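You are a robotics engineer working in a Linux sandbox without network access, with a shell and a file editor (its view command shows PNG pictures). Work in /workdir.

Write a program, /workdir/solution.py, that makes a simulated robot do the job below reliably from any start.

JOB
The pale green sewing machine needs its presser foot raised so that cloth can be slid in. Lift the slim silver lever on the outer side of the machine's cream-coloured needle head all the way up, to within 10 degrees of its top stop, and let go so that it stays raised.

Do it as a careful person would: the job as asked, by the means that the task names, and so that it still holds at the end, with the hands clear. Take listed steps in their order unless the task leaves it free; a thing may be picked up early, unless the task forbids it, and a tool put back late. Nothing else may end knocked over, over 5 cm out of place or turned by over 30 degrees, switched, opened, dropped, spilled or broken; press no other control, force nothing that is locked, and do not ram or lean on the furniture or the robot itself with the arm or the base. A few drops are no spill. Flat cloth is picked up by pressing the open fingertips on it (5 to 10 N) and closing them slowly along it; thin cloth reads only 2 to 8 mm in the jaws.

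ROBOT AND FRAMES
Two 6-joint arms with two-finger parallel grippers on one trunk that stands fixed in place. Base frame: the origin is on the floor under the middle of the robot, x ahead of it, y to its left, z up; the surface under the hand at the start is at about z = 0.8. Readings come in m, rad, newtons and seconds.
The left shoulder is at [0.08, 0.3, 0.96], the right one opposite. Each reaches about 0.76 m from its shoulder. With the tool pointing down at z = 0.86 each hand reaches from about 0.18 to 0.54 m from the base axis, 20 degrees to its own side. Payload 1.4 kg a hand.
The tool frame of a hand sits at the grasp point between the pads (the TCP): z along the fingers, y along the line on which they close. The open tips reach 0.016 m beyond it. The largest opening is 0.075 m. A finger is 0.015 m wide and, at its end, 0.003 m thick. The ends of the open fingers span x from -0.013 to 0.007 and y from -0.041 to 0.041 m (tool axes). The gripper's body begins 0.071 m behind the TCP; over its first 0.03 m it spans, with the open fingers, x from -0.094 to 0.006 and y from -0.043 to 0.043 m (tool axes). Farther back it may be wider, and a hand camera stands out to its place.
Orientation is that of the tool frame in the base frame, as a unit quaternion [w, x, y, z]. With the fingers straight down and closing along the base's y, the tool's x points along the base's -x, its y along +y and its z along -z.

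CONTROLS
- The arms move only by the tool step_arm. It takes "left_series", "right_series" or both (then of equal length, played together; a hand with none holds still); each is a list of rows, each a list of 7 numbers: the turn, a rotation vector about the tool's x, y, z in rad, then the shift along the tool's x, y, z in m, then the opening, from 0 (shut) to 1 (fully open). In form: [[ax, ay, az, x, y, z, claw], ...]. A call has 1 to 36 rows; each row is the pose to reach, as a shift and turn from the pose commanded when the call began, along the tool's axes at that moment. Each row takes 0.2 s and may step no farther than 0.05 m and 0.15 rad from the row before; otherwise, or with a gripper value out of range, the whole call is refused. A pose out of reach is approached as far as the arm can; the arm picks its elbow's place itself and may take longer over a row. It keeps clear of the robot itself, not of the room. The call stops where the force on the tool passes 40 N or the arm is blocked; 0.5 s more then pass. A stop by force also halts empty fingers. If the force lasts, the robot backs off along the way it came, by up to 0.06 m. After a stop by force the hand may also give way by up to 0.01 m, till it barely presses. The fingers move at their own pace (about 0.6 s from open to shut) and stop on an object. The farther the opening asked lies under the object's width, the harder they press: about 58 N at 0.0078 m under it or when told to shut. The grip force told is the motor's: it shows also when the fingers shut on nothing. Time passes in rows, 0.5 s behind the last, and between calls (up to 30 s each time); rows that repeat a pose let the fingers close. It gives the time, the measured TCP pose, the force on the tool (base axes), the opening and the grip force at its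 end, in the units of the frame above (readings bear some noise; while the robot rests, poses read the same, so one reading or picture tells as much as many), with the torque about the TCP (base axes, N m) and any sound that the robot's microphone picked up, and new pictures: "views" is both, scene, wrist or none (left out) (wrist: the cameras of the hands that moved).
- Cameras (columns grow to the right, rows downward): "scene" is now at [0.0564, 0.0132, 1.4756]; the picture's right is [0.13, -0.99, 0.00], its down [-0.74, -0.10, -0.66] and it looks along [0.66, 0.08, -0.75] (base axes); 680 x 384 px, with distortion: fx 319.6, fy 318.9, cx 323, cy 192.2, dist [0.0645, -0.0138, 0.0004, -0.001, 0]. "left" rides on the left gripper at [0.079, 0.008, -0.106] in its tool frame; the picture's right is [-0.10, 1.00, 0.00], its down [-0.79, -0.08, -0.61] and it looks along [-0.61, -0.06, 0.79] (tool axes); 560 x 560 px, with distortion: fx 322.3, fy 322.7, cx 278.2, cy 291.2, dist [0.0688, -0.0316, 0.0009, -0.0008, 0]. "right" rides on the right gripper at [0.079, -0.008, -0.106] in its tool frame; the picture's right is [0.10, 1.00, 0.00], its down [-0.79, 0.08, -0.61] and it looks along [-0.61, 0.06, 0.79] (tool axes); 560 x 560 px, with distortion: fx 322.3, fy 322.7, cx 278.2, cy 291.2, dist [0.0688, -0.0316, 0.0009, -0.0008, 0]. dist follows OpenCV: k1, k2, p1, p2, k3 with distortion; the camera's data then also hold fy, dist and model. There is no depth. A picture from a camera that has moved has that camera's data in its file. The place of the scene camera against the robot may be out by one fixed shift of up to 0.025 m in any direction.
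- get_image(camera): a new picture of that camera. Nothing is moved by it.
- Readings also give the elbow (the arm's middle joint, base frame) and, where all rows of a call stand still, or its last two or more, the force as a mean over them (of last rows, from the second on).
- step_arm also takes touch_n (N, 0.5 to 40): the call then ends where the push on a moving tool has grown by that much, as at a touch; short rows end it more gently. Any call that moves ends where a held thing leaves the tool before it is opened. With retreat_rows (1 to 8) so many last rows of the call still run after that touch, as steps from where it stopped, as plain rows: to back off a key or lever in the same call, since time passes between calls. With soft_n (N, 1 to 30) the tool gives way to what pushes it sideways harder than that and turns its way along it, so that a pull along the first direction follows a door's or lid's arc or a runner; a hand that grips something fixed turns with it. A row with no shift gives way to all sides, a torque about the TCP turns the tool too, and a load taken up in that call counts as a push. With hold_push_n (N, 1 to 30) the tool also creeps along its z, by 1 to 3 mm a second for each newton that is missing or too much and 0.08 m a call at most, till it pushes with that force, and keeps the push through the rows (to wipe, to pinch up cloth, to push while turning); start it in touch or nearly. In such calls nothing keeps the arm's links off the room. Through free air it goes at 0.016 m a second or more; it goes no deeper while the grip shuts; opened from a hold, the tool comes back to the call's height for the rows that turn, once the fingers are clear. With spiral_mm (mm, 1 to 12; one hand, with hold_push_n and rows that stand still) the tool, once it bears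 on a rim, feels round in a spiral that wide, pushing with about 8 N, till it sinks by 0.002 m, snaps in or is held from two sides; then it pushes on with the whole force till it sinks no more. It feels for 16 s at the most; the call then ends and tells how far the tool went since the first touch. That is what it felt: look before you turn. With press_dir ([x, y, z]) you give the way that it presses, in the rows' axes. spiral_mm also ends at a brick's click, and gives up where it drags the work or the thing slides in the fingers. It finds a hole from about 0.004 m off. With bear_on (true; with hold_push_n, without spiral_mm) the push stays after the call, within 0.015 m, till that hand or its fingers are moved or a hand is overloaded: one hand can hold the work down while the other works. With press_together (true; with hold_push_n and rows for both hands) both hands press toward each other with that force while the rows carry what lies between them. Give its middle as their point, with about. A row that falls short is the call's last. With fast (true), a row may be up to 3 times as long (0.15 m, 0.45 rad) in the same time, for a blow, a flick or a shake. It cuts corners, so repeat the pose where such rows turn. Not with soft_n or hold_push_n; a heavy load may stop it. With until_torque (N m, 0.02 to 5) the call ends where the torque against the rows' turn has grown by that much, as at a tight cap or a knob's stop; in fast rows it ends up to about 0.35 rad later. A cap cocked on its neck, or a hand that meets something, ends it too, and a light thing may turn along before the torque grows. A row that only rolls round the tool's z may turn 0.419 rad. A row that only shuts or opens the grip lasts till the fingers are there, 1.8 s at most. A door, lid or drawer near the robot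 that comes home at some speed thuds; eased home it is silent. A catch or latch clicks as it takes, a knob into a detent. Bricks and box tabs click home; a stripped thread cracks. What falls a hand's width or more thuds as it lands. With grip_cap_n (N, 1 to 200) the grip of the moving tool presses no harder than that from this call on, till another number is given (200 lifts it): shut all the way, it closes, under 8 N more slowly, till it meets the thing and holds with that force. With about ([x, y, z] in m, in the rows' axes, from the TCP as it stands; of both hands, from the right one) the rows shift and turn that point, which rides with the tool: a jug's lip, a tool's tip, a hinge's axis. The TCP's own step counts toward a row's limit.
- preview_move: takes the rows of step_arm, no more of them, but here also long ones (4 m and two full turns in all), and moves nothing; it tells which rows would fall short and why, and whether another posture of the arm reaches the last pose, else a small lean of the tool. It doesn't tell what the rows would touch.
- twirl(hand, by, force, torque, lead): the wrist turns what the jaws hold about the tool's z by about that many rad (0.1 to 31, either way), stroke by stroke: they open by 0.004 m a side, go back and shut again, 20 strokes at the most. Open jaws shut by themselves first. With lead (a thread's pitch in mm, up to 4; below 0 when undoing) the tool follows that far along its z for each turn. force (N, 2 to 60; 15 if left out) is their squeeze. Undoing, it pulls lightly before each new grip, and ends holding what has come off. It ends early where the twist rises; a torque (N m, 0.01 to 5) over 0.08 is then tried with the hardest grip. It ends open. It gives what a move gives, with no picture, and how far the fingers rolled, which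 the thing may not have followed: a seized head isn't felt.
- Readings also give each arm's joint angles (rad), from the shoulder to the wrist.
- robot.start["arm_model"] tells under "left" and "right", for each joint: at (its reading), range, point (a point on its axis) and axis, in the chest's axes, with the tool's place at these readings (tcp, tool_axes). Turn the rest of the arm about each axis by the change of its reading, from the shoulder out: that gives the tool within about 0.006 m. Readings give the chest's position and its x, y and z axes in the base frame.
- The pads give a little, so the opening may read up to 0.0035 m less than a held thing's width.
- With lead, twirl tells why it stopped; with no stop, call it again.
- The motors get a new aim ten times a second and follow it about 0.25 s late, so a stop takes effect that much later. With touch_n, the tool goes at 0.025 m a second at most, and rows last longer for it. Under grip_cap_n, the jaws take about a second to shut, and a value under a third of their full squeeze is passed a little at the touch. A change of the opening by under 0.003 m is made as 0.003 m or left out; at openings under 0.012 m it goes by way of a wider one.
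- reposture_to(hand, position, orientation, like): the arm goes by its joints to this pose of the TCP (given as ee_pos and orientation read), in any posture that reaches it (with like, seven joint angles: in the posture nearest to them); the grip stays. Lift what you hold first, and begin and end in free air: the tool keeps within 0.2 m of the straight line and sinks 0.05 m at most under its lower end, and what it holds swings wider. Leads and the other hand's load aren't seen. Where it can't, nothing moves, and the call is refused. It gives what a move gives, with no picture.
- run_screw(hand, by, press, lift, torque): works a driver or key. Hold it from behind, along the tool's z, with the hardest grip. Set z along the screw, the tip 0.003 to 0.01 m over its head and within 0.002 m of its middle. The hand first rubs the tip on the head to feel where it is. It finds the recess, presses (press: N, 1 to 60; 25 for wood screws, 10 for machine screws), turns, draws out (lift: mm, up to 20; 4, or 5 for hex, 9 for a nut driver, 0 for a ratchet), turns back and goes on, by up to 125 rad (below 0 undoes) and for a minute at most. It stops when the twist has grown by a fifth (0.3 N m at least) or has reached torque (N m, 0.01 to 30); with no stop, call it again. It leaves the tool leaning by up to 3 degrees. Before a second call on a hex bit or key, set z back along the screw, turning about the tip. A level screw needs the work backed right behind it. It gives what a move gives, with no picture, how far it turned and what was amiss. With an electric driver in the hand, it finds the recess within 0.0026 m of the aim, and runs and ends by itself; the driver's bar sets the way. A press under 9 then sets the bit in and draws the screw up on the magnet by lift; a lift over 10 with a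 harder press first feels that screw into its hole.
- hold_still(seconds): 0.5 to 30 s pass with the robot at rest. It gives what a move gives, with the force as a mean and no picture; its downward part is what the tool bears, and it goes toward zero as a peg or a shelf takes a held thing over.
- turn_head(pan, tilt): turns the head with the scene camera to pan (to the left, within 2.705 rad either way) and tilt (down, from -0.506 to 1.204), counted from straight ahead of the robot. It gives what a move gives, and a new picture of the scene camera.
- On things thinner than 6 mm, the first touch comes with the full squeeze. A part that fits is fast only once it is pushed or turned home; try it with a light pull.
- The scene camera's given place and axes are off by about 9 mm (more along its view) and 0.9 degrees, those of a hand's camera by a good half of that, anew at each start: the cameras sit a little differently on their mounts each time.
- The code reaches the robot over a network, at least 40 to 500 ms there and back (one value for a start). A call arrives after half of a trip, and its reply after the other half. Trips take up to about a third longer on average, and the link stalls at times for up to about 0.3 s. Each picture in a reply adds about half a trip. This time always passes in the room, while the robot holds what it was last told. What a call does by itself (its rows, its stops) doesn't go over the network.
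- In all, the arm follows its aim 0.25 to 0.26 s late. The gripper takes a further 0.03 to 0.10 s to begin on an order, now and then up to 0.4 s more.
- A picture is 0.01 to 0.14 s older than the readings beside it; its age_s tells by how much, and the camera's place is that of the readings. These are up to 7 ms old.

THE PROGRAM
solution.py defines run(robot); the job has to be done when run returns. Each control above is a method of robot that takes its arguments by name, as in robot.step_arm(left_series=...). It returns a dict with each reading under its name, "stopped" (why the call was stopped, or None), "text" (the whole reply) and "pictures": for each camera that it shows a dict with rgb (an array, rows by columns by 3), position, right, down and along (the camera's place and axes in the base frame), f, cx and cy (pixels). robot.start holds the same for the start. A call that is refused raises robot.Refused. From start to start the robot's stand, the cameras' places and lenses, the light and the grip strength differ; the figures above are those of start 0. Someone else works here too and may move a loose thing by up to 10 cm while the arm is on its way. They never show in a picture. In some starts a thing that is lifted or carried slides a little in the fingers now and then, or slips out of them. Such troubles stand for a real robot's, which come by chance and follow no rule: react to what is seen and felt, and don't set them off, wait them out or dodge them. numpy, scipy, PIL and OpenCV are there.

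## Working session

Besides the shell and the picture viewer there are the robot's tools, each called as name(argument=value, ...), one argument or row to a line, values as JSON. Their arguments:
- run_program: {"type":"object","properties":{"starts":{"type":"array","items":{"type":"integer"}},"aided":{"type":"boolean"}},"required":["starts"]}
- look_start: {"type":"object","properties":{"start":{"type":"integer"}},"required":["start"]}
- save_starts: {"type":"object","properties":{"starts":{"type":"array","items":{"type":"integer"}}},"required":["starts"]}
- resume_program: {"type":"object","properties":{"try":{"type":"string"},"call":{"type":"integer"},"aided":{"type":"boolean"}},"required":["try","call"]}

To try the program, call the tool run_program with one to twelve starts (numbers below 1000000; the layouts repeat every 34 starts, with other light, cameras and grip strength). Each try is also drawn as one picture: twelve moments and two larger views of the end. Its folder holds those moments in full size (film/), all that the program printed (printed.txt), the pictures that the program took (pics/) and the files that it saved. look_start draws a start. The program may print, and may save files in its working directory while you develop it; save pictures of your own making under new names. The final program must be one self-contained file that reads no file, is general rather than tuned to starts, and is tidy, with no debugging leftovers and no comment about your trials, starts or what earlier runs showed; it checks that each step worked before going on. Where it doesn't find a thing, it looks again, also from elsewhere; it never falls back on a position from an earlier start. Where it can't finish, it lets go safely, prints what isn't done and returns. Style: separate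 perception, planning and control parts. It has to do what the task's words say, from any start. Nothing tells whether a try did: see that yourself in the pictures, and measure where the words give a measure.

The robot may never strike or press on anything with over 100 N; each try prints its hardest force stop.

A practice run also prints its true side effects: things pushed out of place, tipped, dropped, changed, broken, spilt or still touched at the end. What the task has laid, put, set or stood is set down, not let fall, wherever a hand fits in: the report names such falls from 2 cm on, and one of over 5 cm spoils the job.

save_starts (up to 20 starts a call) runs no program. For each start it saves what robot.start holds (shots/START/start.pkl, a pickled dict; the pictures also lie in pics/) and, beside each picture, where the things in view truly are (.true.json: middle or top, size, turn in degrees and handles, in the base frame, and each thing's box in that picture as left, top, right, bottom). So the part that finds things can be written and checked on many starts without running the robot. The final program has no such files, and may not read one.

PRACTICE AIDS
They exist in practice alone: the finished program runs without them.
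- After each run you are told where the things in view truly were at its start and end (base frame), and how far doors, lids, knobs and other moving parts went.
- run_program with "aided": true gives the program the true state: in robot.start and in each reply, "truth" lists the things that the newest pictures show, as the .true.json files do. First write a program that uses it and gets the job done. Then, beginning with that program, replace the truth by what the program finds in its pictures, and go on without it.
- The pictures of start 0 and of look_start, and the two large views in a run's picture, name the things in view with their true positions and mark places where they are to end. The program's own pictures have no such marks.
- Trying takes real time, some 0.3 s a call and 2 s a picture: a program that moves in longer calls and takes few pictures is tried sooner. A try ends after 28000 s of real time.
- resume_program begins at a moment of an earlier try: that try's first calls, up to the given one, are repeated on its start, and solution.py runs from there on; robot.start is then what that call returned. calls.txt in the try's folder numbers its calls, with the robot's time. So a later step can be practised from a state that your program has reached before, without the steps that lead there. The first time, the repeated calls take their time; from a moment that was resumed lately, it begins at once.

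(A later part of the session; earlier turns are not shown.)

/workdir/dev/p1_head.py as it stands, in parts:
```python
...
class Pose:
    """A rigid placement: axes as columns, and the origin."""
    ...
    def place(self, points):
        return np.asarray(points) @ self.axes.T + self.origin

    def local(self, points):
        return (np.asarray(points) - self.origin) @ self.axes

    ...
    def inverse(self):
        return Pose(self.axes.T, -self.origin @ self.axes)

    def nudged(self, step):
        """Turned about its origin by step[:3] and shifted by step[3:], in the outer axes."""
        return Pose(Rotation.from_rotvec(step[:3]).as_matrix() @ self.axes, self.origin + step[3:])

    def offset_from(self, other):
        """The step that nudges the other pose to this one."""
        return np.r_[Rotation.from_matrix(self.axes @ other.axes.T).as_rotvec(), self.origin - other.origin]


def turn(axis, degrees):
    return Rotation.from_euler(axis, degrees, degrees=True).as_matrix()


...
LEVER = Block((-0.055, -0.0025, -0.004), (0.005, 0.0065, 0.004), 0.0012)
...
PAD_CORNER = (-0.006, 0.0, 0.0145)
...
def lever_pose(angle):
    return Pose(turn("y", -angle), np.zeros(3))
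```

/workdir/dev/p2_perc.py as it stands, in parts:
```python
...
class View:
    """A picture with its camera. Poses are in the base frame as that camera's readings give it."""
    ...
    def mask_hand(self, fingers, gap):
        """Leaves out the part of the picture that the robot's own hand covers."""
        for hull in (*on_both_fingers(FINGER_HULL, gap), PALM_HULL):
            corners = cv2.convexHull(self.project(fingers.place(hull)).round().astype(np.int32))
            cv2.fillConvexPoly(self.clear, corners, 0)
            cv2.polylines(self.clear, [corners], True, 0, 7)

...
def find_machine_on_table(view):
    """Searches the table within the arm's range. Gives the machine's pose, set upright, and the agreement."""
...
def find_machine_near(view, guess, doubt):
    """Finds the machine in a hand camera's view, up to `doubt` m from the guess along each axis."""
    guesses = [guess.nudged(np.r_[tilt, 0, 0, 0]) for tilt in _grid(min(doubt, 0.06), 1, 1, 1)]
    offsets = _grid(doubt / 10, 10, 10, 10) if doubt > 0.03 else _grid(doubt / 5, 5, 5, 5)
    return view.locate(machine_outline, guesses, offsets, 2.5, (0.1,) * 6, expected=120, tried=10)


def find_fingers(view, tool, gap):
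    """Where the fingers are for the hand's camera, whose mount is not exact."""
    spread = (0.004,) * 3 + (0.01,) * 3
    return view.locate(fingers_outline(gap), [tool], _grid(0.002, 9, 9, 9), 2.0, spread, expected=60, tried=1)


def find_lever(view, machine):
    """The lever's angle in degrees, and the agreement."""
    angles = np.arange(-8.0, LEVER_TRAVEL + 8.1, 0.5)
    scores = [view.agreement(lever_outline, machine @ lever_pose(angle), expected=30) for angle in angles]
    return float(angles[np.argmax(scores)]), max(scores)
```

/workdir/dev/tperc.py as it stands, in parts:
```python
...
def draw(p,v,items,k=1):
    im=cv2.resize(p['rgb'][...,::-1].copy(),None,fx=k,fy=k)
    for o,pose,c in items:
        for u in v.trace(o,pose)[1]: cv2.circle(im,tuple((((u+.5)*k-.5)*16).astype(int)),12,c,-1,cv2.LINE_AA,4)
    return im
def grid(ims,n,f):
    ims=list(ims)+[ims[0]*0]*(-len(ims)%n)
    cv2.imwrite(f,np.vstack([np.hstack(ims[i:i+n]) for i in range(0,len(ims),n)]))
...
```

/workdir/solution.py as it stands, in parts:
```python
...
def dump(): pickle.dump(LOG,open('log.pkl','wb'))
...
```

```bash
cd /workdir/dev; cat > e2.py <<'E'
import pickle
np.set_printoptions(precision=4,suppress=True,linewidth=200)
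LOG=[]
def attitude(yaw,lean=0):
    return turn('x',-lean)@turn('z',yaw)@np.array([[0,0,1.],[1,0,0],[0,1,0]])
def pad_at(point,yaw=-42,lean=3):
    axes=attitude(yaw,lean)
    return Pose(axes,np.array(point)-axes@(np.array(PAD_CORNER)-[0,.0375,0]))
def lever_end(a): return lever_pose(a).place([LEVER.low[0],0,LEVER.low[2]])
class Hand:
    def __init__(s,robot):
        s.robot=robot; s.reply=robot.start; s.aim=s.tool; s.mount=None
    @property
    def tool(s):
        w,x,y,z=s.reply['right_orientation']
        return Pose(Rotation.from_quat([x,y,z,w]).as_matrix(),np.array(s.reply['right_ee_pos']))
    def move(s,targets,step=.03,comp=False,**kw):
        if comp:
            off=s.aim.origin-s.tool.origin
            targets=[Pose(t.axes,t.origin+off) for t in targets]
        rows=[]; last=s.aim
        for t in targets:
            d=t.offset_from(last); n=int(np.ceil(max(np.linalg.norm(d[:3])/.12,np.linalg.norm(d[3:])/step,1e-6)))
            for k in range(1,n+1):
                r=s.aim.inverse()@last.nudged(d*k/n)
                rows.append([*Rotation.from_matrix(r.axes).as_rotvec().tolist(),*r.origin.tolist(),1.0])
            last=t
        s.reply=s.robot.step_arm(right_series=rows,**kw); s.aim=last
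        print('  move',len(rows),'err',s.tool.origin-s.aim.origin,np.degrees(s.tool.offset_from(s.aim)[:3]).round(1),'F',s.reply['right_contact_force'],s.reply['stopped'],'t',s.reply['time_s'],[l for l in s.reply['text'].split('\n') if 'sound' in l or 'click' in l or 'short' in l], s.reply['right_joint angles'])
        if s.reply['stopped']: s.aim=s.tool
def run(robot):
    h=Hand(robot)
    m,sc=find_machine_on_table(View(robot.start['pictures']['scene'])); print('scene',m.origin,sc)
    f,fs=find_fingers(View(robot.start['pictures']['right']),h.tool,.075); mount=h.tool.inverse()@f; inv=mount.inverse(); print('fingers',mount.origin,fs)
    LOG.append(('start',robot.start,None,mount.axes,mount.origin))
    def look(tag,doubt):
        nonlocal m
        v=View(h.reply['pictures']['right']); v.mask_hand(h.tool@mount,.075)
        g=m; m,sc=find_machine_near(v,m,doubt); a,ls=find_lever(v,m)
        tr=[t['now'] for t in h.reply.get('truth',[]) if 'lever' in t['name']]
        pad=m.local((h.tool@mount).place(np.array(PAD_CORNER)-[0,.0375,0]))
        print(tag,'machine',m.origin,np.degrees(Rotation.from_matrix(m.axes).as_rotvec()).round(1),round(sc,2),'lever',a,round(ls,2),tr,'PAD',pad*1000)
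        LOG.append((tag,h.reply,(g.axes,g.origin),m.axes,m.origin))
    h.move([Pose(h.tool.axes,np.array([.38,-.2,1.0]))])
    h.move([m@Pose(attitude(-10),np.array([-.21,.06,0]))@inv],views='wrist'); look('survey',.06)
    h.move([m@pad_at([-.06,.05,-.06])@inv],views='wrist'); look('watch',.02)
    e=lever_end(60)
    h.move([m@pad_at(e+[.017,.015,-.008])@inv],step=.015,views='wrist'); look('stage',.012)
    h.move([m@pad_at(e+[.017,-.003,-.008])@inv],step=.005,comp=True,views='wrist'); look('insert',.012)
    off=h.aim.origin-h.tool.origin
    def arc(angles,extra=0): return [Pose(np.eye(3),off)@m@pad_at(lever_end(a)+[.010,-.003,extra])@inv for a in angles]
    h.move(arc(range(60,39,-4)),step=.005,views='wrist'); look('l40',.012)
    h.move(arc(range(36,19,-4)),step=.005,views='wrist'); look('l20',.012)
    h.move(arc(range(16,-1,-4)),step=.005,views='wrist'); look('l0',.012)
    h.move(arc([0],.004),step=.005,views='wrist'); look('l+4',.012)
    h.move(arc([0],.008),step=.005,views='wrist'); look('l+8',.012)
    h.move([m@pad_at(lever_end(0)+[.01,-.002,-.012])@inv,m@pad_at([-.06,.05,-.04])@inv],step=.01,views='wrist'); look('after',.02)
    h.reply=robot.hold_still(seconds=3); h.reply=robot.get_image(camera='right'); print(h.reply.keys())
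    pickle.dump(LOG,open('log.pkl','wb'))
E
cat p1_head.py p2_perc.py e2.py > ../solution.py
```

```text
(no output)
```

run_program(
  starts=[0,1],
  aided=true,
)

```text
start 0: the program ran to its end; ended at 35 s after 13 calls; force stops 0; side effects: none; picture: runs/004_start0/film.png
truly, at the start (base frame, m): presser foot lever middle [0.675, -0.138, 0.978], turned to 60.0 degrees (shut 0.0, open 60.0); quilt block middle [0.522, -0.262, 0.801], its own corners [[0.45, -0.202, 0.801], [0.463, -0.329, 0.801], [0.591, -0.322, 0.801], [0.578, -0.194, 0.802]], 100% lying open; quilt block middle [0.517, -0.422, 0.801], its own corners [[0.438, -0.37, 0.801], [0.467, -0.495, 0.801], [0.592, -0.472, 0.801], [0.564, -0.347, 0.801]], 100% lying open; bobbin drawer middle [0.618, -0.29, 0.82], slid to 0.0 (shut 0.0, open 0.062); wool pressing mat middle [0.588, 0.19, 0.806], turned -90.0 degrees; quilt block middle [0.531, -0.103, 0.801], its own corners [[0.468, -0.034, 0.801], [0.465, -0.162, 0.801], [0.592, -0.17, 0.801], [0.595, -0.042, 0.801]], 100% lying open; thimble middle [0.473, -0.53, 0.811], turned -90.0 degrees; sewing machine switch middle [0.609, -0.5, 0.867], turned to -0.0 degrees (shut 0.0, open 44.0); needle bar middle [0.668, -0.188, 0.942], slid to -0.0 (shut 0.0, open 0.02); sew key middle [0.643, -0.385, 1.032], slid to -0.0 (shut 0.0, open 0.004); sewing machine middle [0.688, -0.335, 0.946], turned -90.0 degrees; presser foot middle [0.688, -0.185, 0.893], slid to 0.011 (shut 0.0, open 0.012); thread spool middle [0.488, -0.62, 0.822], turned -90.0 degrees; thread spool middle [0.498, -0.665, 0.822], turned -90.0 degrees; thread spool middle [0.688, -0.46, 1.097], turned -90.0 degrees; handwheel middle [0.688, -0.55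, 1.02], turned to -0.0 degrees (shut 0.0, open 360.0)
truly, at the end (base frame, m): presser foot lever middle [0.675, -0.138, 0.978], turned to 60.0 degrees (shut 0.0, open 60.0); needle bar middle [0.668, -0.188, 0.942], slid to -0.0 (shut 0.0, open 0.02); presser foot middle [0.688, -0.185, 0.893], slid to 0.011 (shut 0.0, open 0.012); quilt block middle [0.531, -0.103, 0.801], its own corners [[0.468, -0.034, 0.801], [0.465, -0.162, 0.801], [0.592, -0.17, 0.801], [0.595, -0.042, 0.801]], 100% lying open; wool pressing mat middle [0.588, 0.19, 0.806], turned -90.0 degrees; bobbin drawer middle [0.618, -0.29, 0.82], slid to 0.0 (shut 0.0, open 0.062); quilt block middle [0.522, -0.262, 0.801], its own corners [[0.45, -0.202, 0.801], [0.463, -0.329, 0.801], [0.591, -0.322, 0.801], [0.578, -0.194, 0.802]], 100% lying open; sewing machine middle [0.688, -0.335, 0.946], turned -90.0 degrees; sew key middle [0.643, -0.385, 1.032], slid to -0.0 (shut 0.0, open 0.004); iron heat dial middle [0.848, 0.205, 0.879], turned to 0.0 degrees (shut 0.0, open 270.0); thread spool middle [0.688, -0.46, 1.097], turned -90.0 degrees; iron cord middle [0.952, 0.038, 0.82]; stitch dial middle [0.622, -0.48, 0.99], turned to 0.0 degrees (shut 0.0, open 120.0); iron middle [0.848, 0.22, 0.876], turned -90.0 degrees; quilt block middle [0.517, -0.422, 0.801], its own corners [[0.438, -0.37, 0.801], [0.467, -0.495, 0.801], [0.592, -0.472, 0.801], [0.564, -0.347, 0.801]], 100% lying open; iron plug middle [1.036, 0.0, 0.915], turned -90.0 degrees
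truly, parts that move: presser foot lever turns from 0 (shut) to 60 (open) degrees: 60 at the start, 60 to 60 on the way, 60 at the end; bobbin drawer slides from 0 (shut) to 62 (open) mm: 0 at the start, 0 to 0 on the way, 0 at the end; sewing machine switch turns from 0 (shut) to 44 (open) degrees: -0 at the start, -0 to -0 on the way, -0 at the end; needle bar slides from 0 (shut) to 20 (open) mm: -0 at the start, -0 to -0 on the way, -0 at the end; sew key slides from 0 (shut) to 4 (open) mm: -0 at the start, -0 to -0 on the way, -0 at the end; presser foot slides from 0 (shut) to 12 (open) mm: 11 at the start, 11 to 11 on the way, 11 at the end; handwheel turns from 0 (shut) to 360 (open) degrees: -0 at the start, -0 to -0 on the way, 0 at the end; stitch dial turns from 0 (shut) to 120 (open) degrees: 0 at the start, 0 to 0 on the way, 0 at the end
0, 2.423, -1.121, 2.475, 1.569]
survey machine [ 0.6974 -0.1457  0.9825] [1.6 1.3 0.6] 0.71 lever 62.5 0.6 [60.0] PAD [-206.6631   59.167   -13.2668]
  move 6 err [-0.0028  0.0043  0.0053] [ 0.3 -0.3  0.4] F [-7.5, -5.5, 2.4] None t 11.1 [] [0.634, 0.942, 0.0, 1.471, -0.841, 2.923, 1.548]
watch machine [ 0.6937 -0.1497  0.9912] [ 1.3 -0.1  0.7] 0.6 lever 63.5 0.5 [60.0] PAD [-59.9848  58.982  -61.9502]
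  move 5 err [-0.0026  0.      0.006 ] [ 0.4 -0.3 -0.3] F [-5.5, -1.9, 0.8] None t 13.6 [] [0.515, 1.014, 0.0, 1.323, -0.831, 2.815, 1.496]
stage machine [ 0.6965 -0.1477  0.9913] [0.9 0.3 0.6] 0.81 lever 59.0 0.93 [60.0] PAD [-11.9534  13.7356 -51.7851]
  move 4 err [-0.0011  0.0024  0.0101] [ 0.4 -0.7 -0.2] F [1.5, 0.7, 1.8] None t 15.8 [] [0.487, 1.019, 0.0, 1.33, -0.85, 2.784, 1.485]
insert machine [ 0.6959 -0.1469  0.9892] [-0.1 -0.2 -0.4] 0.83 lever 59.5 0.66 [60.0] PAD [ -5.035   -0.2046 -51.464 ]
  move 7 err [ 0.0032 -0.0002 -0.0136] [-0.5  1.   0.5] F [5.4, 1.9, -3.3] None t 18.6 [] [0.499, 0.983, 0.0, 1.461, -0.965, 2.801, 1.426]
l40 machine [ 0.6917 -0.1461  0.9932] [ 1.8 -0.6  1.3] 0.61 lever 65.5 0.48 [60.0] PAD [-22.2766  -8.1957 -65.6792]
  move 7 err [ 0.0029 -0.0016 -0.0332] [-2.9  4.3  0.7] F [7.7, 2.7, -5.4] None t 21.4 [] [0.503, 0.885, 0.0, 1.588, -0.895, 2.773, 1.482]
l20 machine [ 0.6935 -0.1464  0.9932] [1.5 0.1 0.6] 0.63 lever 60.5 0.87 [60.0] PAD [-40.5144 -10.1097 -65.458 ]
  move 5 err [-0.0003 -0.0024 -0.0509] [-4.6  7.5 -0.3] F [2.6, 2.0, -6.7] None t 23.8 [] [0.513, 0.848, 0.0, 1.585, -0.773, 2.815, 1.489]
l0 machine [ 0.6934 -0.1468  0.9941] [ 1.5 -0.   0.5] 0.63 lever 60.0 0.88 [60.0] PAD [-49.4143 -12.2248 -64.0224]
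  move 1 err [-0.001  -0.0022 -0.0546] [-5.   8.3 -0.4] F [3.2, 2.7, -10.3] None t 25.4 [] [0.513, 0.841, 0.0, 1.585, -0.754, 2.819, 1.485]
l+4 machine [ 0.694  -0.1478  0.9946] [1.5 0.  0.4] 0.63 lever 60.0 0.89 [60.0] PAD [-51.4976 -11.7842 -63.3194]
  move 1 err [-0.0021 -0.0013 -0.059 ] [-5.6  9.1 -0.5] F [2.1, 1.6, -7.7] None t 27.0 [] [0.515, 0.834, 0.0, 1.585, -0.731, 2.819, 1.484]
l+8 machine [ 0.6936 -0.1476  0.9947] [ 1.6 -0.1  0.4] 0.62 lever 60.0 0.88 [60.0] PAD [-52.1984 -12.5011 -62.9524]
  move 8 err [ 0.0002 -0.001   0.0038] [-0.1  0.2  0. ] F [-8.3, -7.4, 2.3] None t 30.0 [] [0.623, 0.887, 0.0, 1.484, -0.873, 2.92, 1.477]
after machine [ 0.6954 -0.1436  0.9913] [0.9 0.2 0.8] 0.68 lever 60.0 0.92 [60.0] PAD [-61.3174  45.8803 -32.4226]
dict_keys(['stopped', 'text', 'taken', 'truth', 'pictures'])

start 1: the program ran to its end; ended at 32 s after 13 calls; force stops 0; side effects: none; picture: runs/004_start1/film.png
truly, at the start (base frame, m): presser foot lever middle [0.725, -0.138, 0.978], turned to 60.0 degrees (shut 0.0, open 60.0); quilt block middle [0.572, -0.262, 0.801], its own corners [[0.5, -0.202, 0.801], [0.513, -0.329, 0.801], [0.641, -0.322, 0.801], [0.628, -0.194, 0.802]], 100% lying open; quilt block middle [0.567, -0.422, 0.801], its own corners [[0.488, -0.37, 0.801], [0.517, -0.495, 0.801], [0.642, -0.472, 0.801], [0.614, -0.347, 0.801]], 100% lying open; thimble middle [0.523, -0.53, 0.811], turned -90.0 degrees; wool pressing mat middle [0.638, 0.19, 0.806], turned -90.0 degrees; bobbin drawer middle [0.668, -0.29, 0.82], slid to 0.0 (shut 0.0, open 0.062); quilt block middle [0.581, -0.103, 0.801], its own corners [[0.518, -0.034, 0.801], [0.515, -0.162, 0.801], [0.642, -0.17, 0.801], [0.645, -0.042, 0.801]],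 100% lying open; bobbin middle [0.682, -0.29, 0.826], turned -90.0 degrees; sew key middle [0.693, -0.385, 1.032], slid to -0.0 (shut 0.0, open 0.004); needle bar middle [0.718, -0.188, 0.942], slid to -0.0 (shut 0.0, open 0.02); stitch dial middle [0.672, -0.48, 0.99], turned to 0.0 degrees (shut 0.0, open 120.0); sewing machine middle [0.738, -0.335, 0.946], turned -90.0 degrees; presser foot middle [0.738, -0.185, 0.893], slid to 0.011 (shut 0.0, open 0.012); thread spool middle [0.738, -0.46, 1.097], turned -90.0 degrees; handwheel middle [0.738, -0.55, 1.02], turned to -0.0 degrees (shut 0.0, open 360.0)
truly, at the end (base frame, m): presser foot lever middle [0.725, -0.138, 0.978], turned to 60.0 degrees (shut 0.0, open 60.0); needle bar middle [0.718, -0.188, 0.942], slid to -0.0 (shut 0.0, open 0.02); presser foot middle [0.738, -0.185, 0.893], slid to 0.011 (shut 0.0, open 0.012); quilt block middle [0.581, -0.103, 0.801], its own corners [[0.518, -0.034, 0.801], [0.515, -0.162, 0.801], [0.642, -0.17, 0.801], [0.645, -0.042, 0.801]], 100% lying open; bobbin drawer middle [0.668, -0.29, 0.82], slid to 0.0 (shut 0.0, open 0.062); wool pressing mat middle [0.638, 0.19, 0.806], turned -90.0 degrees; quilt block middle [0.572, -0.262, 0.801], its own corners [[0.5, -0.202, 0.801], [0.513, -0.329, 0.801], [0.641, -0.322, 0.801], [0.628, -0.194, 0.802]], 100% lying open; sewing machine middle [0.738, -0.335, 0.946], turned -90.0 degrees; sew key middle [0.693, -0.385, 1.032], slid to -0.0 (shut 0.0, open 0.004); iron heat dial middle [0.898, 0.205, 0.879], turned to 0.0 degrees (shut 0.0, open 270.0); thread spool middle [0.738, -0.46, 1.097], turned -90.0 degrees; stitch dial middle [0.672, -0.48, 0.99], turned to 0.0 degrees (shut 0.0, open 120.0); iron cord middle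 [1.002, 0.038, 0.82]; quilt block middle [0.567, -0.422, 0.801], its own corners [[0.488, -0.37, 0.801], [0.517, -0.495, 0.801], [0.642, -0.472, 0.801], [0.614, -0.347, 0.801]], 100% lying open; iron middle [0.898, 0.22, 0.876], turned -90.0 degrees; iron plug middle [1.086, 0.0, 0.915], turned -90.0 degrees
truly, parts that move: presser foot lever turns from 0 (shut) to 60 (open) degrees: 60 at the start, 60 to 60 on the way, 60 at the end; bobbin drawer slides from 0 (shut) to 62 (open) mm: 0 at the start, 0 to 0 on the way, 0 at the end; sew key slides from 0 (shut) to 4 (open) mm: -0 at the start, -0 to -0 on the way, -0 at the end; needle bar slides from 0 (shut) to 20 (open) mm: -0 at the start, -0 to -0 on the way, -0 at the end; stitch dial turns from 0 (shut) to 120 (open) degrees: 0 at the start, 0 to 0 on the way, 0 at the end; presser foot slides from 0 (shut) to 12 (open) mm: 11 at the start, 11 to 11 on the way, 11 at the end; handwheel turns from 0 (shut) to 360 (open) degrees: -0 at the start, -0 to -0 on the way, 0 at the end; iron heat dial turns from 0 (shut) to 270 (open) degrees: 0 at the start, 0 to 0 on the way, 0 at the end
1.569]
survey machine [ 0.7373 -0.1331  0.994 ] [-3.7  0.5  0.3] 0.72 lever 63.0 0.63 [60.0] PAD [-215.8749   59.9909  -47.3423]
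  move 6 err [-0.0022  0.0027  0.0063] [ 0.2 -0.5  0.7] F [-8.4, -6.4, 3.0] None t 10.5 [] [0.593, 1.119, 0.0, 1.218, -1.042, 2.871, 1.218]
watch machine [ 0.7395 -0.1376  0.9938] [-2.9  2.4  0.2] 0.67 lever 62.0 0.59 [60.0] PAD [-62.1129  56.1131 -55.9628]
  move 5 err [-0.0032  0.0009  0.0063] [ 0.1 -0.5 -0.1] F [-8.3, -4.6, 1.0] None t 12.8 [] [0.483, 1.187, 0.0, 0.979, -0.712, 2.787, 1.365]
stage machine [ 0.7393 -0.1353  0.9944] [-3.2  2.4  0.2] 0.65 lever 60.0 0.9 [60.0] PAD [ -9.9106  13.7262 -52.029 ]
  move 4 err [-0.0011  0.0017  0.0038] [-0.   0.  -0.3] F [-0.9, -1.1, 1.3] None t 14.8 [] [0.456, 1.185, 0.0, 1.005, -0.724, 2.761, 1.365]
insert machine [ 0.739  -0.1359  0.9949] [-2.9  2.4  0.4] 0.66 lever 61.0 0.72 [60.0] PAD [ -4.5965  -1.8028 -60.3908]
  move 8 err [ 0.0032 -0.0007 -0.0232] [-1.6  2.6  0.5] F [12.4, 5.3, -4.2] None t 17.6 [] [0.464, 1.073, 0.0, 1.206, -0.757, 2.752, 1.368]
l40 machine [ 0.7349 -0.1337  0.9962] [-1.9  2.3  2.5] 0.61 lever 67.0 0.38 [60.0] PAD [-22.2696  -7.5689 -66.328 ]
  move 6 err [ 0.0034 -0.0021 -0.0398] [-2.8  5.1  0.7] F [9.9, 2.9, -5.8] None t 20.1 [] [0.468, 0.977, 0.0, 1.34, -0.714, 2.717, 1.415]
l20 machine [ 0.7366 -0.1339  0.9948] [-2.6  1.8  0.7] 0.63 lever 67.0 0.52 [60.0] PAD [-39.822   -7.5986 -64.4157]
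  move 5 err [-0.0011 -0.0013 -0.0292] [-2.6  4.4  0.1] F [1.6, 0.1, -2.5] None t 22.3 [] [0.487, 0.942, 0.0, 1.325, -0.723, 2.777, 1.367]
l0 machine [ 0.737  -0.1365  0.9953] [-2.6  1.9  0.6] 0.64 lever 65.5 0.51 [60.0] PAD [-47.3051  -3.7053 -37.3957]
  move 2 err [-0.0004  0.0002 -0.0241] [-1.8  3.   0.1] F [-0.7, -0.4, -3.1] None t 23.8 [] [0.485, 0.935, 0.0, 1.314, -0.733, 2.777, 1.367]
l+4 machine [ 0.7396 -0.1386  0.993 ] [-2.8  2.8  0.1] 0.62 lever 58.5 0.67 [60.0] PAD [-47.777   -2.791  -26.2685]
  move 1 err [-0.0022  0.0017 -0.0241] [-2.1  3.1  0.2] F [-5.1, -0.8, -2.3] None t 25.2 [] [0.485, 0.937, 0.0, 1.286, -0.684, 2.784, 1.368]
l+8 machine [ 0.7395 -0.1396  0.9926] [-2.9  2.8  0. ] 0.61 lever 58.5 0.67 [60.0] PAD [-46.8088  -2.0554 -23.3572]
  move 8 err [-0.0011 -0.0026  0.0031] [ 0.1 -0.1  0.2] F [-7.0, -6.8, 2.4] None t 27.9 [] [0.576, 1.025, 0.0, 1.234, -0.803, 2.876, 1.351]
after machine [ 0.7378 -0.135   0.9929] [-2.7  2.4  0.6] 0.67 lever 65.5 0.52 [60.0] PAD [-59.1717  43.2285 -37.2118]
dict_keys(['stopped', 'text', 'taken', 'truth', 'pictures'])
```

```bash
cd /workdir; cat > dev/showlog.py <<'E'
import sys
from tperc import *
ims=[]
for d in sys.argv[1:]:
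    L=pickle.load(open(f'/workdir/runs/{d}/log.pkl','rb'))
    for tag,r,g,A,o in L[1:]:
        p=r['pictures']['right']; v=View(p); m=Pose(A,o)
        im=draw(p,v,[(machine_outline,m,(0,0,255))])[60:420,:480].copy()
        cv2.putText(im,tag,(5,20),0,.7,(0,255,255),2); ims.append(im)
grid(ims,4,'/workdir/pics/z.png')
E
cd dev; python showlog.py 004_start0 004_start1; head -8 ../runs/004_start0/printed.txt
```

```text
scene [ 0.6873 -0.1391  1.015 ] 0.5344488541422364
fingers [-0.0051 -0.0033  0.0009] 0.9195711231057665
  move 6 err [-0.0007 -0.0024 -0.0006] [0.  0.  0.2] F [-4.3, -2.2, -3.6] None t 2.9 [] [0.267, 0.426, 0.0, 1.229, 1.494, 1.574, 0.253]
  move 19 err [-0.001  -0.0027 -0.002 ] [-0.3  0.3 -0. ] F [-3.8, -4.3, 2.5] None t 7.5 [] [0.716, 0.278, 0.0, 2.423, -1.121, 2.475, 1.569]
survey machine [ 0.6974 -0.1457  0.9825] [1.6 1.3 0.6] 0.71 lever 62.5 0.6 [60.0] PAD [-206.6631   59.167   -13.2668]
  move 6 err [-0.0028  0.0043  0.0053] [ 0.3 -0.3  0.4] F [-7.5, -5.5, 2.4] None t 11.1 [] [0.634, 0.942, 0.0, 1.471, -0.841, 2.923, 1.548]
watch machine [ 0.6937 -0.1497  0.9912] [ 1.3 -0.1  0.7] 0.6 lever 63.5 0.5 [60.0] PAD [-59.9848  58.982  -61.9502]
  move 5 err [-0.0026  0.      0.006 ] [ 0.4 -0.3 -0.3] F [-5.5, -1.9, 0.8] None t 13.6 [] [0.515, 1.014, 0.0, 1.323, -0.831, 2.815, 1.496]
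```

View /workdir/pics/z.png

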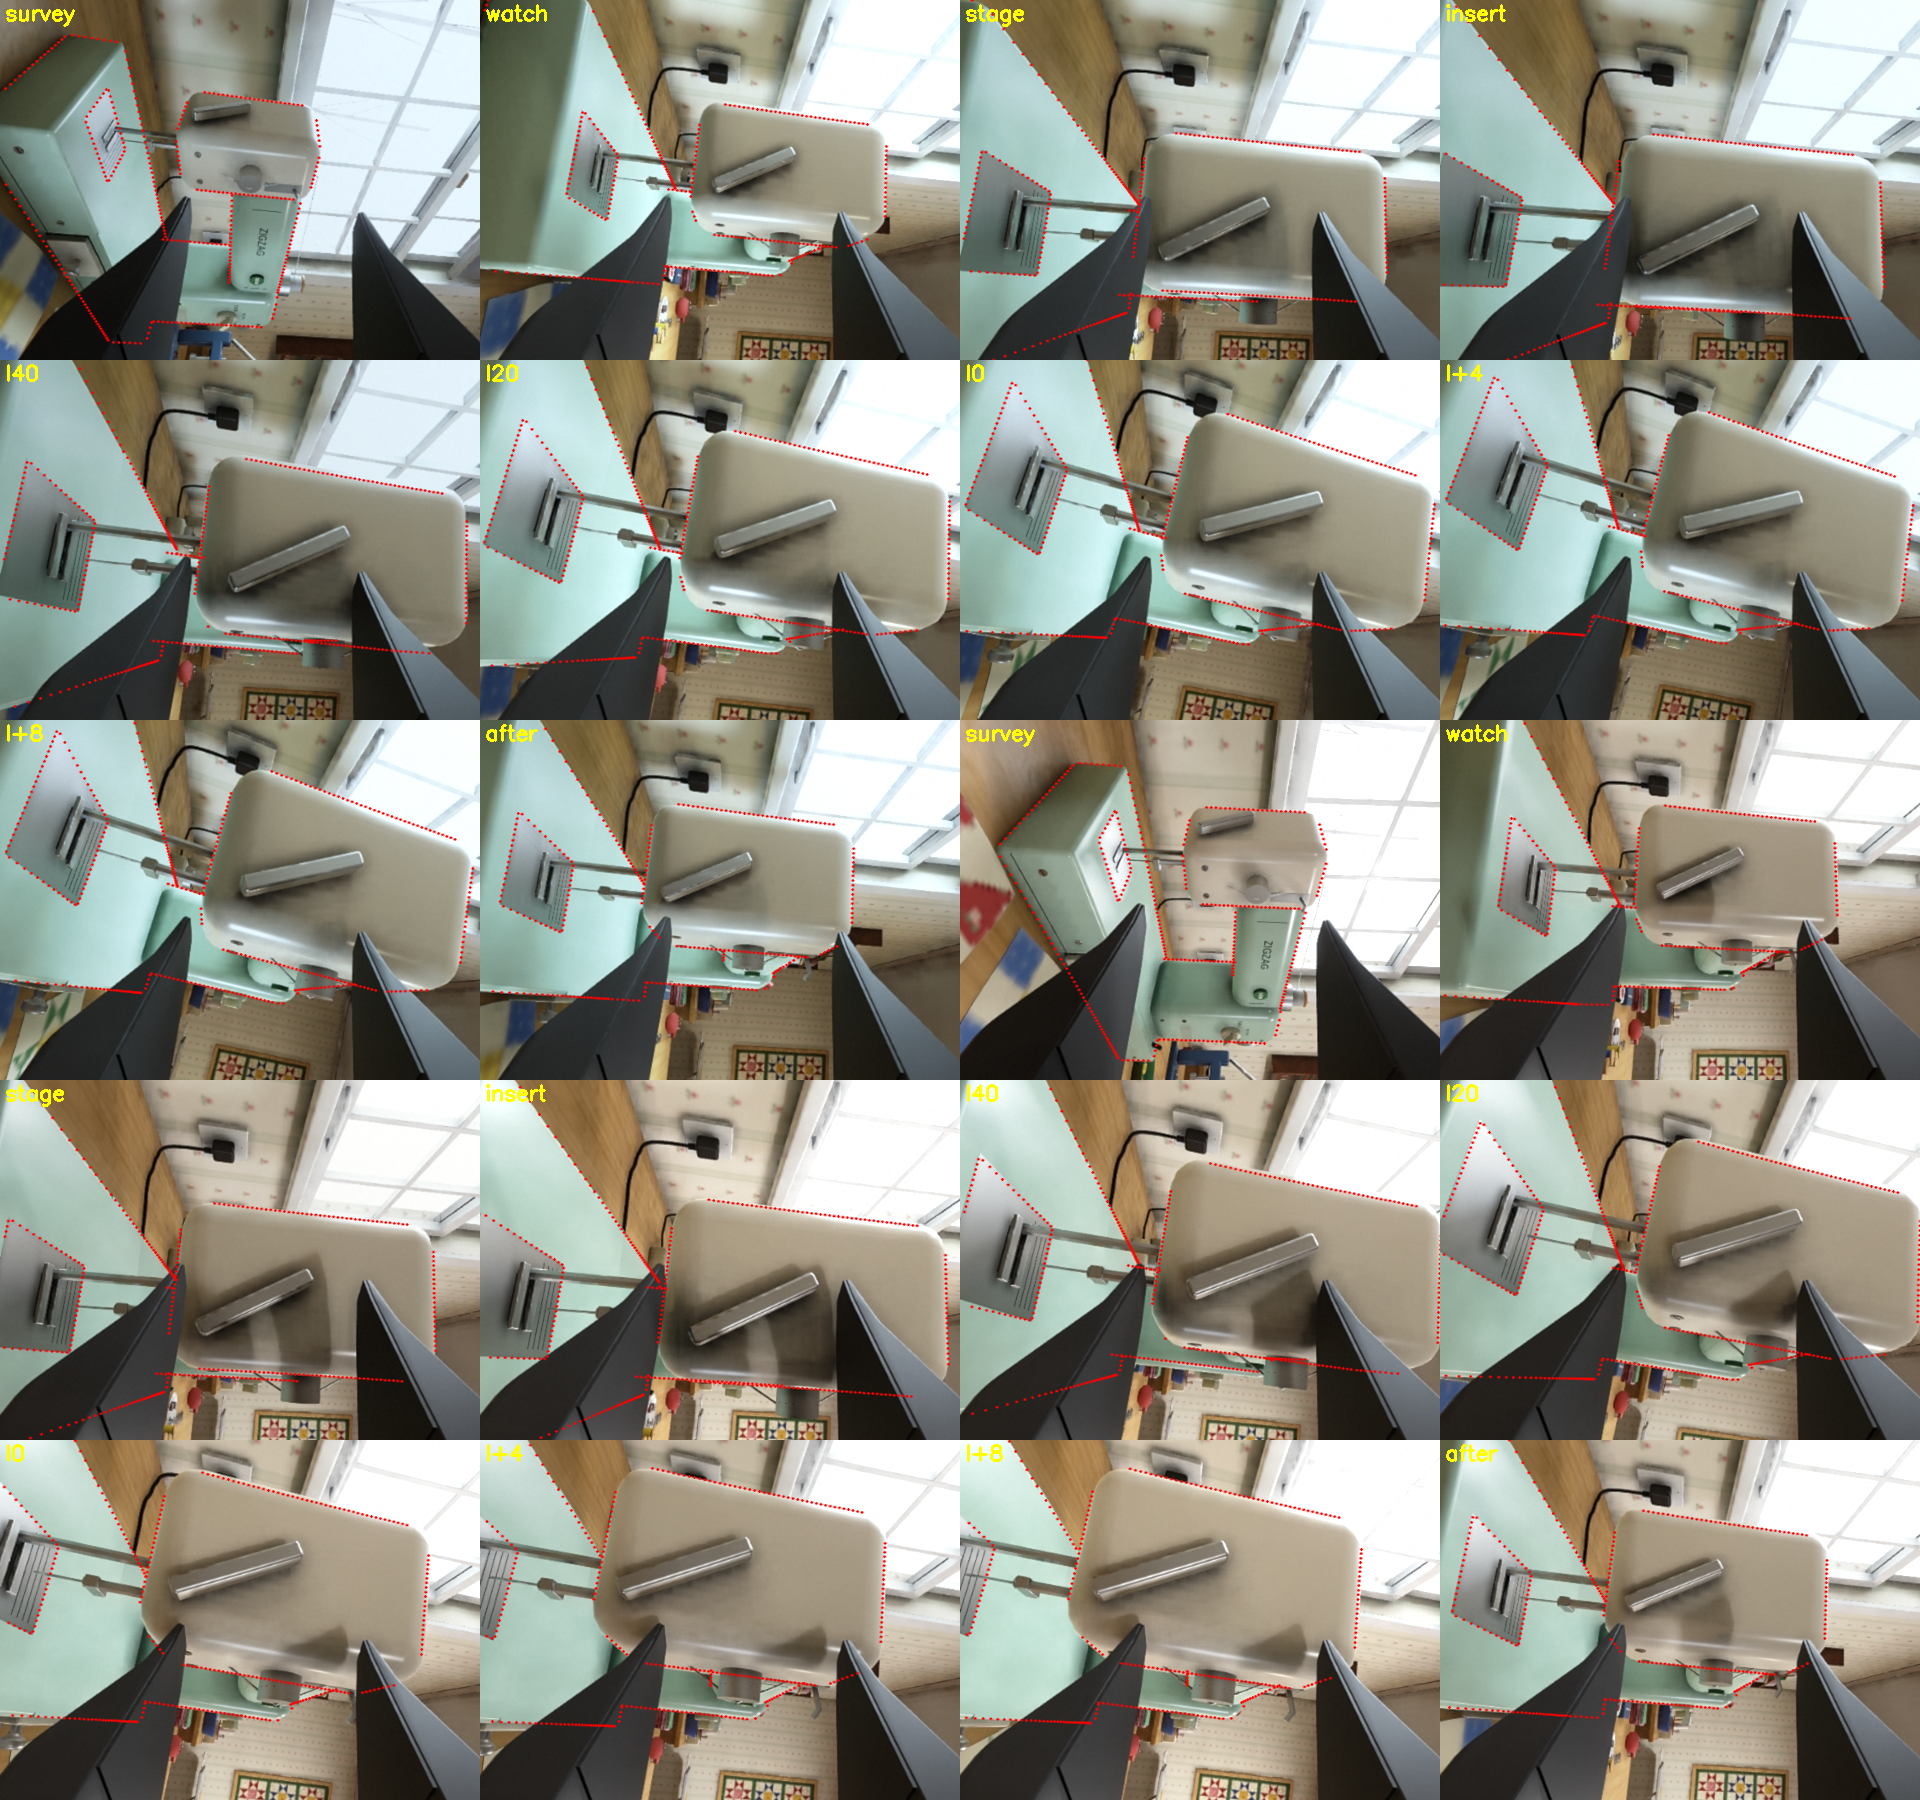

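```bash
cd /workdir; ls; ls dev runs; cat dev/p1_head.py
```

```text
dev
pics
runs
shots
solution.py
start0
tb.py
dev:
ba0.py
ba1.py
d0.pkl
e1.py
e2.py
fing.py
geo.py
ik2.py
kin.py
lib.py
mont.py
ov0.py
p1_head.py
p2_perc.py
showlog.py
tips.py
tperc.py
tperc2.py

runs:
003_start0
004_start0
004_start1
"""Raise the presser foot of the sewing machine by its lever.

The machine is found by matching its outline to the edges in a picture, first roughly with
the head camera, then closely with the right hand's camera, which also sees the fingers.
The lower finger of the open hand goes under the lever's end and follows its arc to the top
stop. The hand then draws back, and the lever's angle is measured again.

Machine frame: the origin is the lever's pivot, x runs from the front to the back, y out of
the head's outer face and z up. The lever's angle counts down from its top stop, where it
lies level and points to the front.
"""
import itertools
from dataclasses import dataclass

import cv2
import numpy as np
from scipy.spatial.transform import Rotation

HAND = "right"
TABLE_Z = 0.8


# ------------------------------------------------------------------ geometry

@dataclass(frozen=True)
class Pose:
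    """A rigid placement: axes as columns, and the origin."""
    axes: np.ndarray
    origin: np.ndarray

    def place(self, points):
        return np.asarray(points) @ self.axes.T + self.origin

    def local(self, points):
        return (np.asarray(points) - self.origin) @ self.axes

    def __matmul__(self, other):
        return Pose(self.axes @ other.axes, self.place(other.origin))

    def inverse(self):
        return Pose(self.axes.T, -self.origin @ self.axes)

    def nudged(self, step):
        """Turned about its origin by step[:3] and shifted by step[3:], in the outer axes."""
        return Pose(Rotation.from_rotvec(step[:3]).as_matrix() @ self.axes, self.origin + step[3:])

    def offset_from(self, other):
        """The step that nudges the other pose to this one."""
        return np.r_[Rotation.from_matrix(self.axes @ other.axes.T).as_rotvec(), self.origin - other.origin]


def turn(axis, degrees):
    return Rotation.from_euler(axis, degrees, degrees=True).as_matrix()


def unit(vectors):
    return vectors / np.linalg.norm(vectors, axis=-1, keepdims=True)


@dataclass(frozen=True)
class Block:
    """A box with rounded edges."""
    low: tuple
    high: tuple
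    radius: float

    def silhouette(self, eye):
        """The straight pieces of its outline as seen from the eye, as pairs of end points."""
        core = np.array([np.add(self.low, self.radius), np.subtract(self.high, self.radius)])
        pieces = []
        for along, side_a, side_b in itertools.product(range(3), (0, 1), (0, 1)):
            across = [(along + 1) % 3, (along + 2) % 3]
            centre = core[[side_a, side_b], across]
            sight = eye[across] - centre
            spread = np.arccos(min(1.0, self.radius / np.hypot(*sight)))
            for bearing in np.arctan2(sight[1], sight[0]) + np.array([-spread, spread]):
                normal = np.array([np.cos(bearing), np.sin(bearing)])
                if (normal[0] > 0) == side_a and (normal[1] > 0) == side_b:
                    piece = core.copy()
                    piece[:, across] = centre + self.radius * normal
                    pieces.append(piece)
        return np.reshape(pieces, (-1, 2, 3))

    def hides(self, points, eye):
        inset = 0.2 * self.radius
        bounds = np.array([np.add(self.low, inset), np.subtract(self.high, inset)])
        crossings = (bounds[:, None] - eye) / (points - eye + 1e-12)
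        enters, leaves = crossings.min(0).max(1), crossings.max(0).min(1)
        return (enters < leaves) & (enters < 1.0)


def sample(pieces, eye, spacing):
    """Points and directions along straight pieces, about `spacing` rad apart for the eye."""
    sights = unit(pieces - eye)
    counts = (np.linalg.norm(sights[:, 1] - sights[:, 0], axis=1) / spacing).astype(int)
    index = np.repeat(np.arange(len(pieces)), counts)
    share = (np.arange(len(index)) - np.repeat(np.cumsum(counts) - counts, counts) + 0.5) / counts[index]
    runs = (pieces[:, 1] - pieces[:, 0])[index]
    return pieces[index, 0] + share[:, None] * runs, unit(runs)


def chain(corners):
    corners = np.asarray(corners)
    return np.stack([corners[:-1], corners[1:]], axis=1)


# -------------------------------------------------------------------- shapes

BED = Block((-0.090, -0.400, -0.200), (0.090, 0.010, -0.140), 0.004)
HEAD = Block((-0.0453, -0.083, -0.0644), (0.0453, -0.005, 0.080), 0.016)
BEAM = Block((-0.040, -0.330, -0.009), (0.040, -0.040, 0.074), 0.016)
PILLAR = Block((-0.059, -0.390, -0.160), (0.059, -0.290, 0.072), 0.015)
BODY = (BED, HEAD, BEAM, PILLAR)
NEEDLE_PLATE = chain([(-0.040, -0.082, -0.1396), (0.020, -0.082, -0.1396), (0.020, -0.0075, -0.1396),
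                      (-0.040, -0.0075, -0.1396), (-0.040, -0.082, -0.1396)])
LEVER = Block((-0.055, -0.0025, -0.004), (0.005, 0.0065, 0.004), 0.0012)
LEVER_TRAVEL = 60.0

# One finger in the tool frame, with y counted outward from its pad.
PAD_CORNER = (-0.006, 0.0, 0.0145)
FINGER_EDGES = np.concatenate([
    chain([(0.0045, 0.0025, 0.0147), (0.0073, 0.006, -0.015), (0.0105, 0.0165, -0.048)]),
    chain([(0.0045, 0.0, 0.0145), PAD_CORNER, (-0.036, 0.0, -0.028)])])
FINGER_HULL = np.array([(0.005, 0.0, 0.016), (0.005, 0.003, 0.016), (-0.007, 0.0, 0.015), (-0.055, 0.0, -0.056),
                        (0.012, 0.019, -0.055), (0.013, 0.019, -0.072), (-0.03, 0.019, -0.072)])
PALM_HULL = np.array(list(itertools.product((-0.05, 0.013), (-0.056, 0.056), (-0.085, -0.068))))


def on_both_fingers(points, gap):
    outer = points + np.array([0.0, gap / 2, 0.0])
    return outer, outer * np.array([1.0, -1.0, 1.0])


def machine_outline(eye, spacing):
    points, directions = [], []
    for owner in BODY:
        pieces = owner.silhouette(eye)
        if owner is BED:
            pieces = np.concatenate([pieces, NEEDLE_PLATE])
        own_points, own_directions = sample(pieces, eye, spacing)
        hidden = np.any([block.hides(own_points, eye) for block in BODY if block is not owner], axis=0)
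        points.append(own_points[~hidden])
        directions.append(own_directions[~hidden])
    return np.concatenate(points), np.concatenate(directions)


def lever_outline(eye, spacing):
    return sample(LEVER.silhouette(eye), eye, spacing)


def fingers_outline(gap):
    pieces = np.concatenate(on_both_fingers(FINGER_EDGES, gap))
    return lambda eye, spacing: sample(pieces, eye, spacing)


def lever_pose(angle):
    return Pose(turn("y", -angle), np.zeros(3))
```

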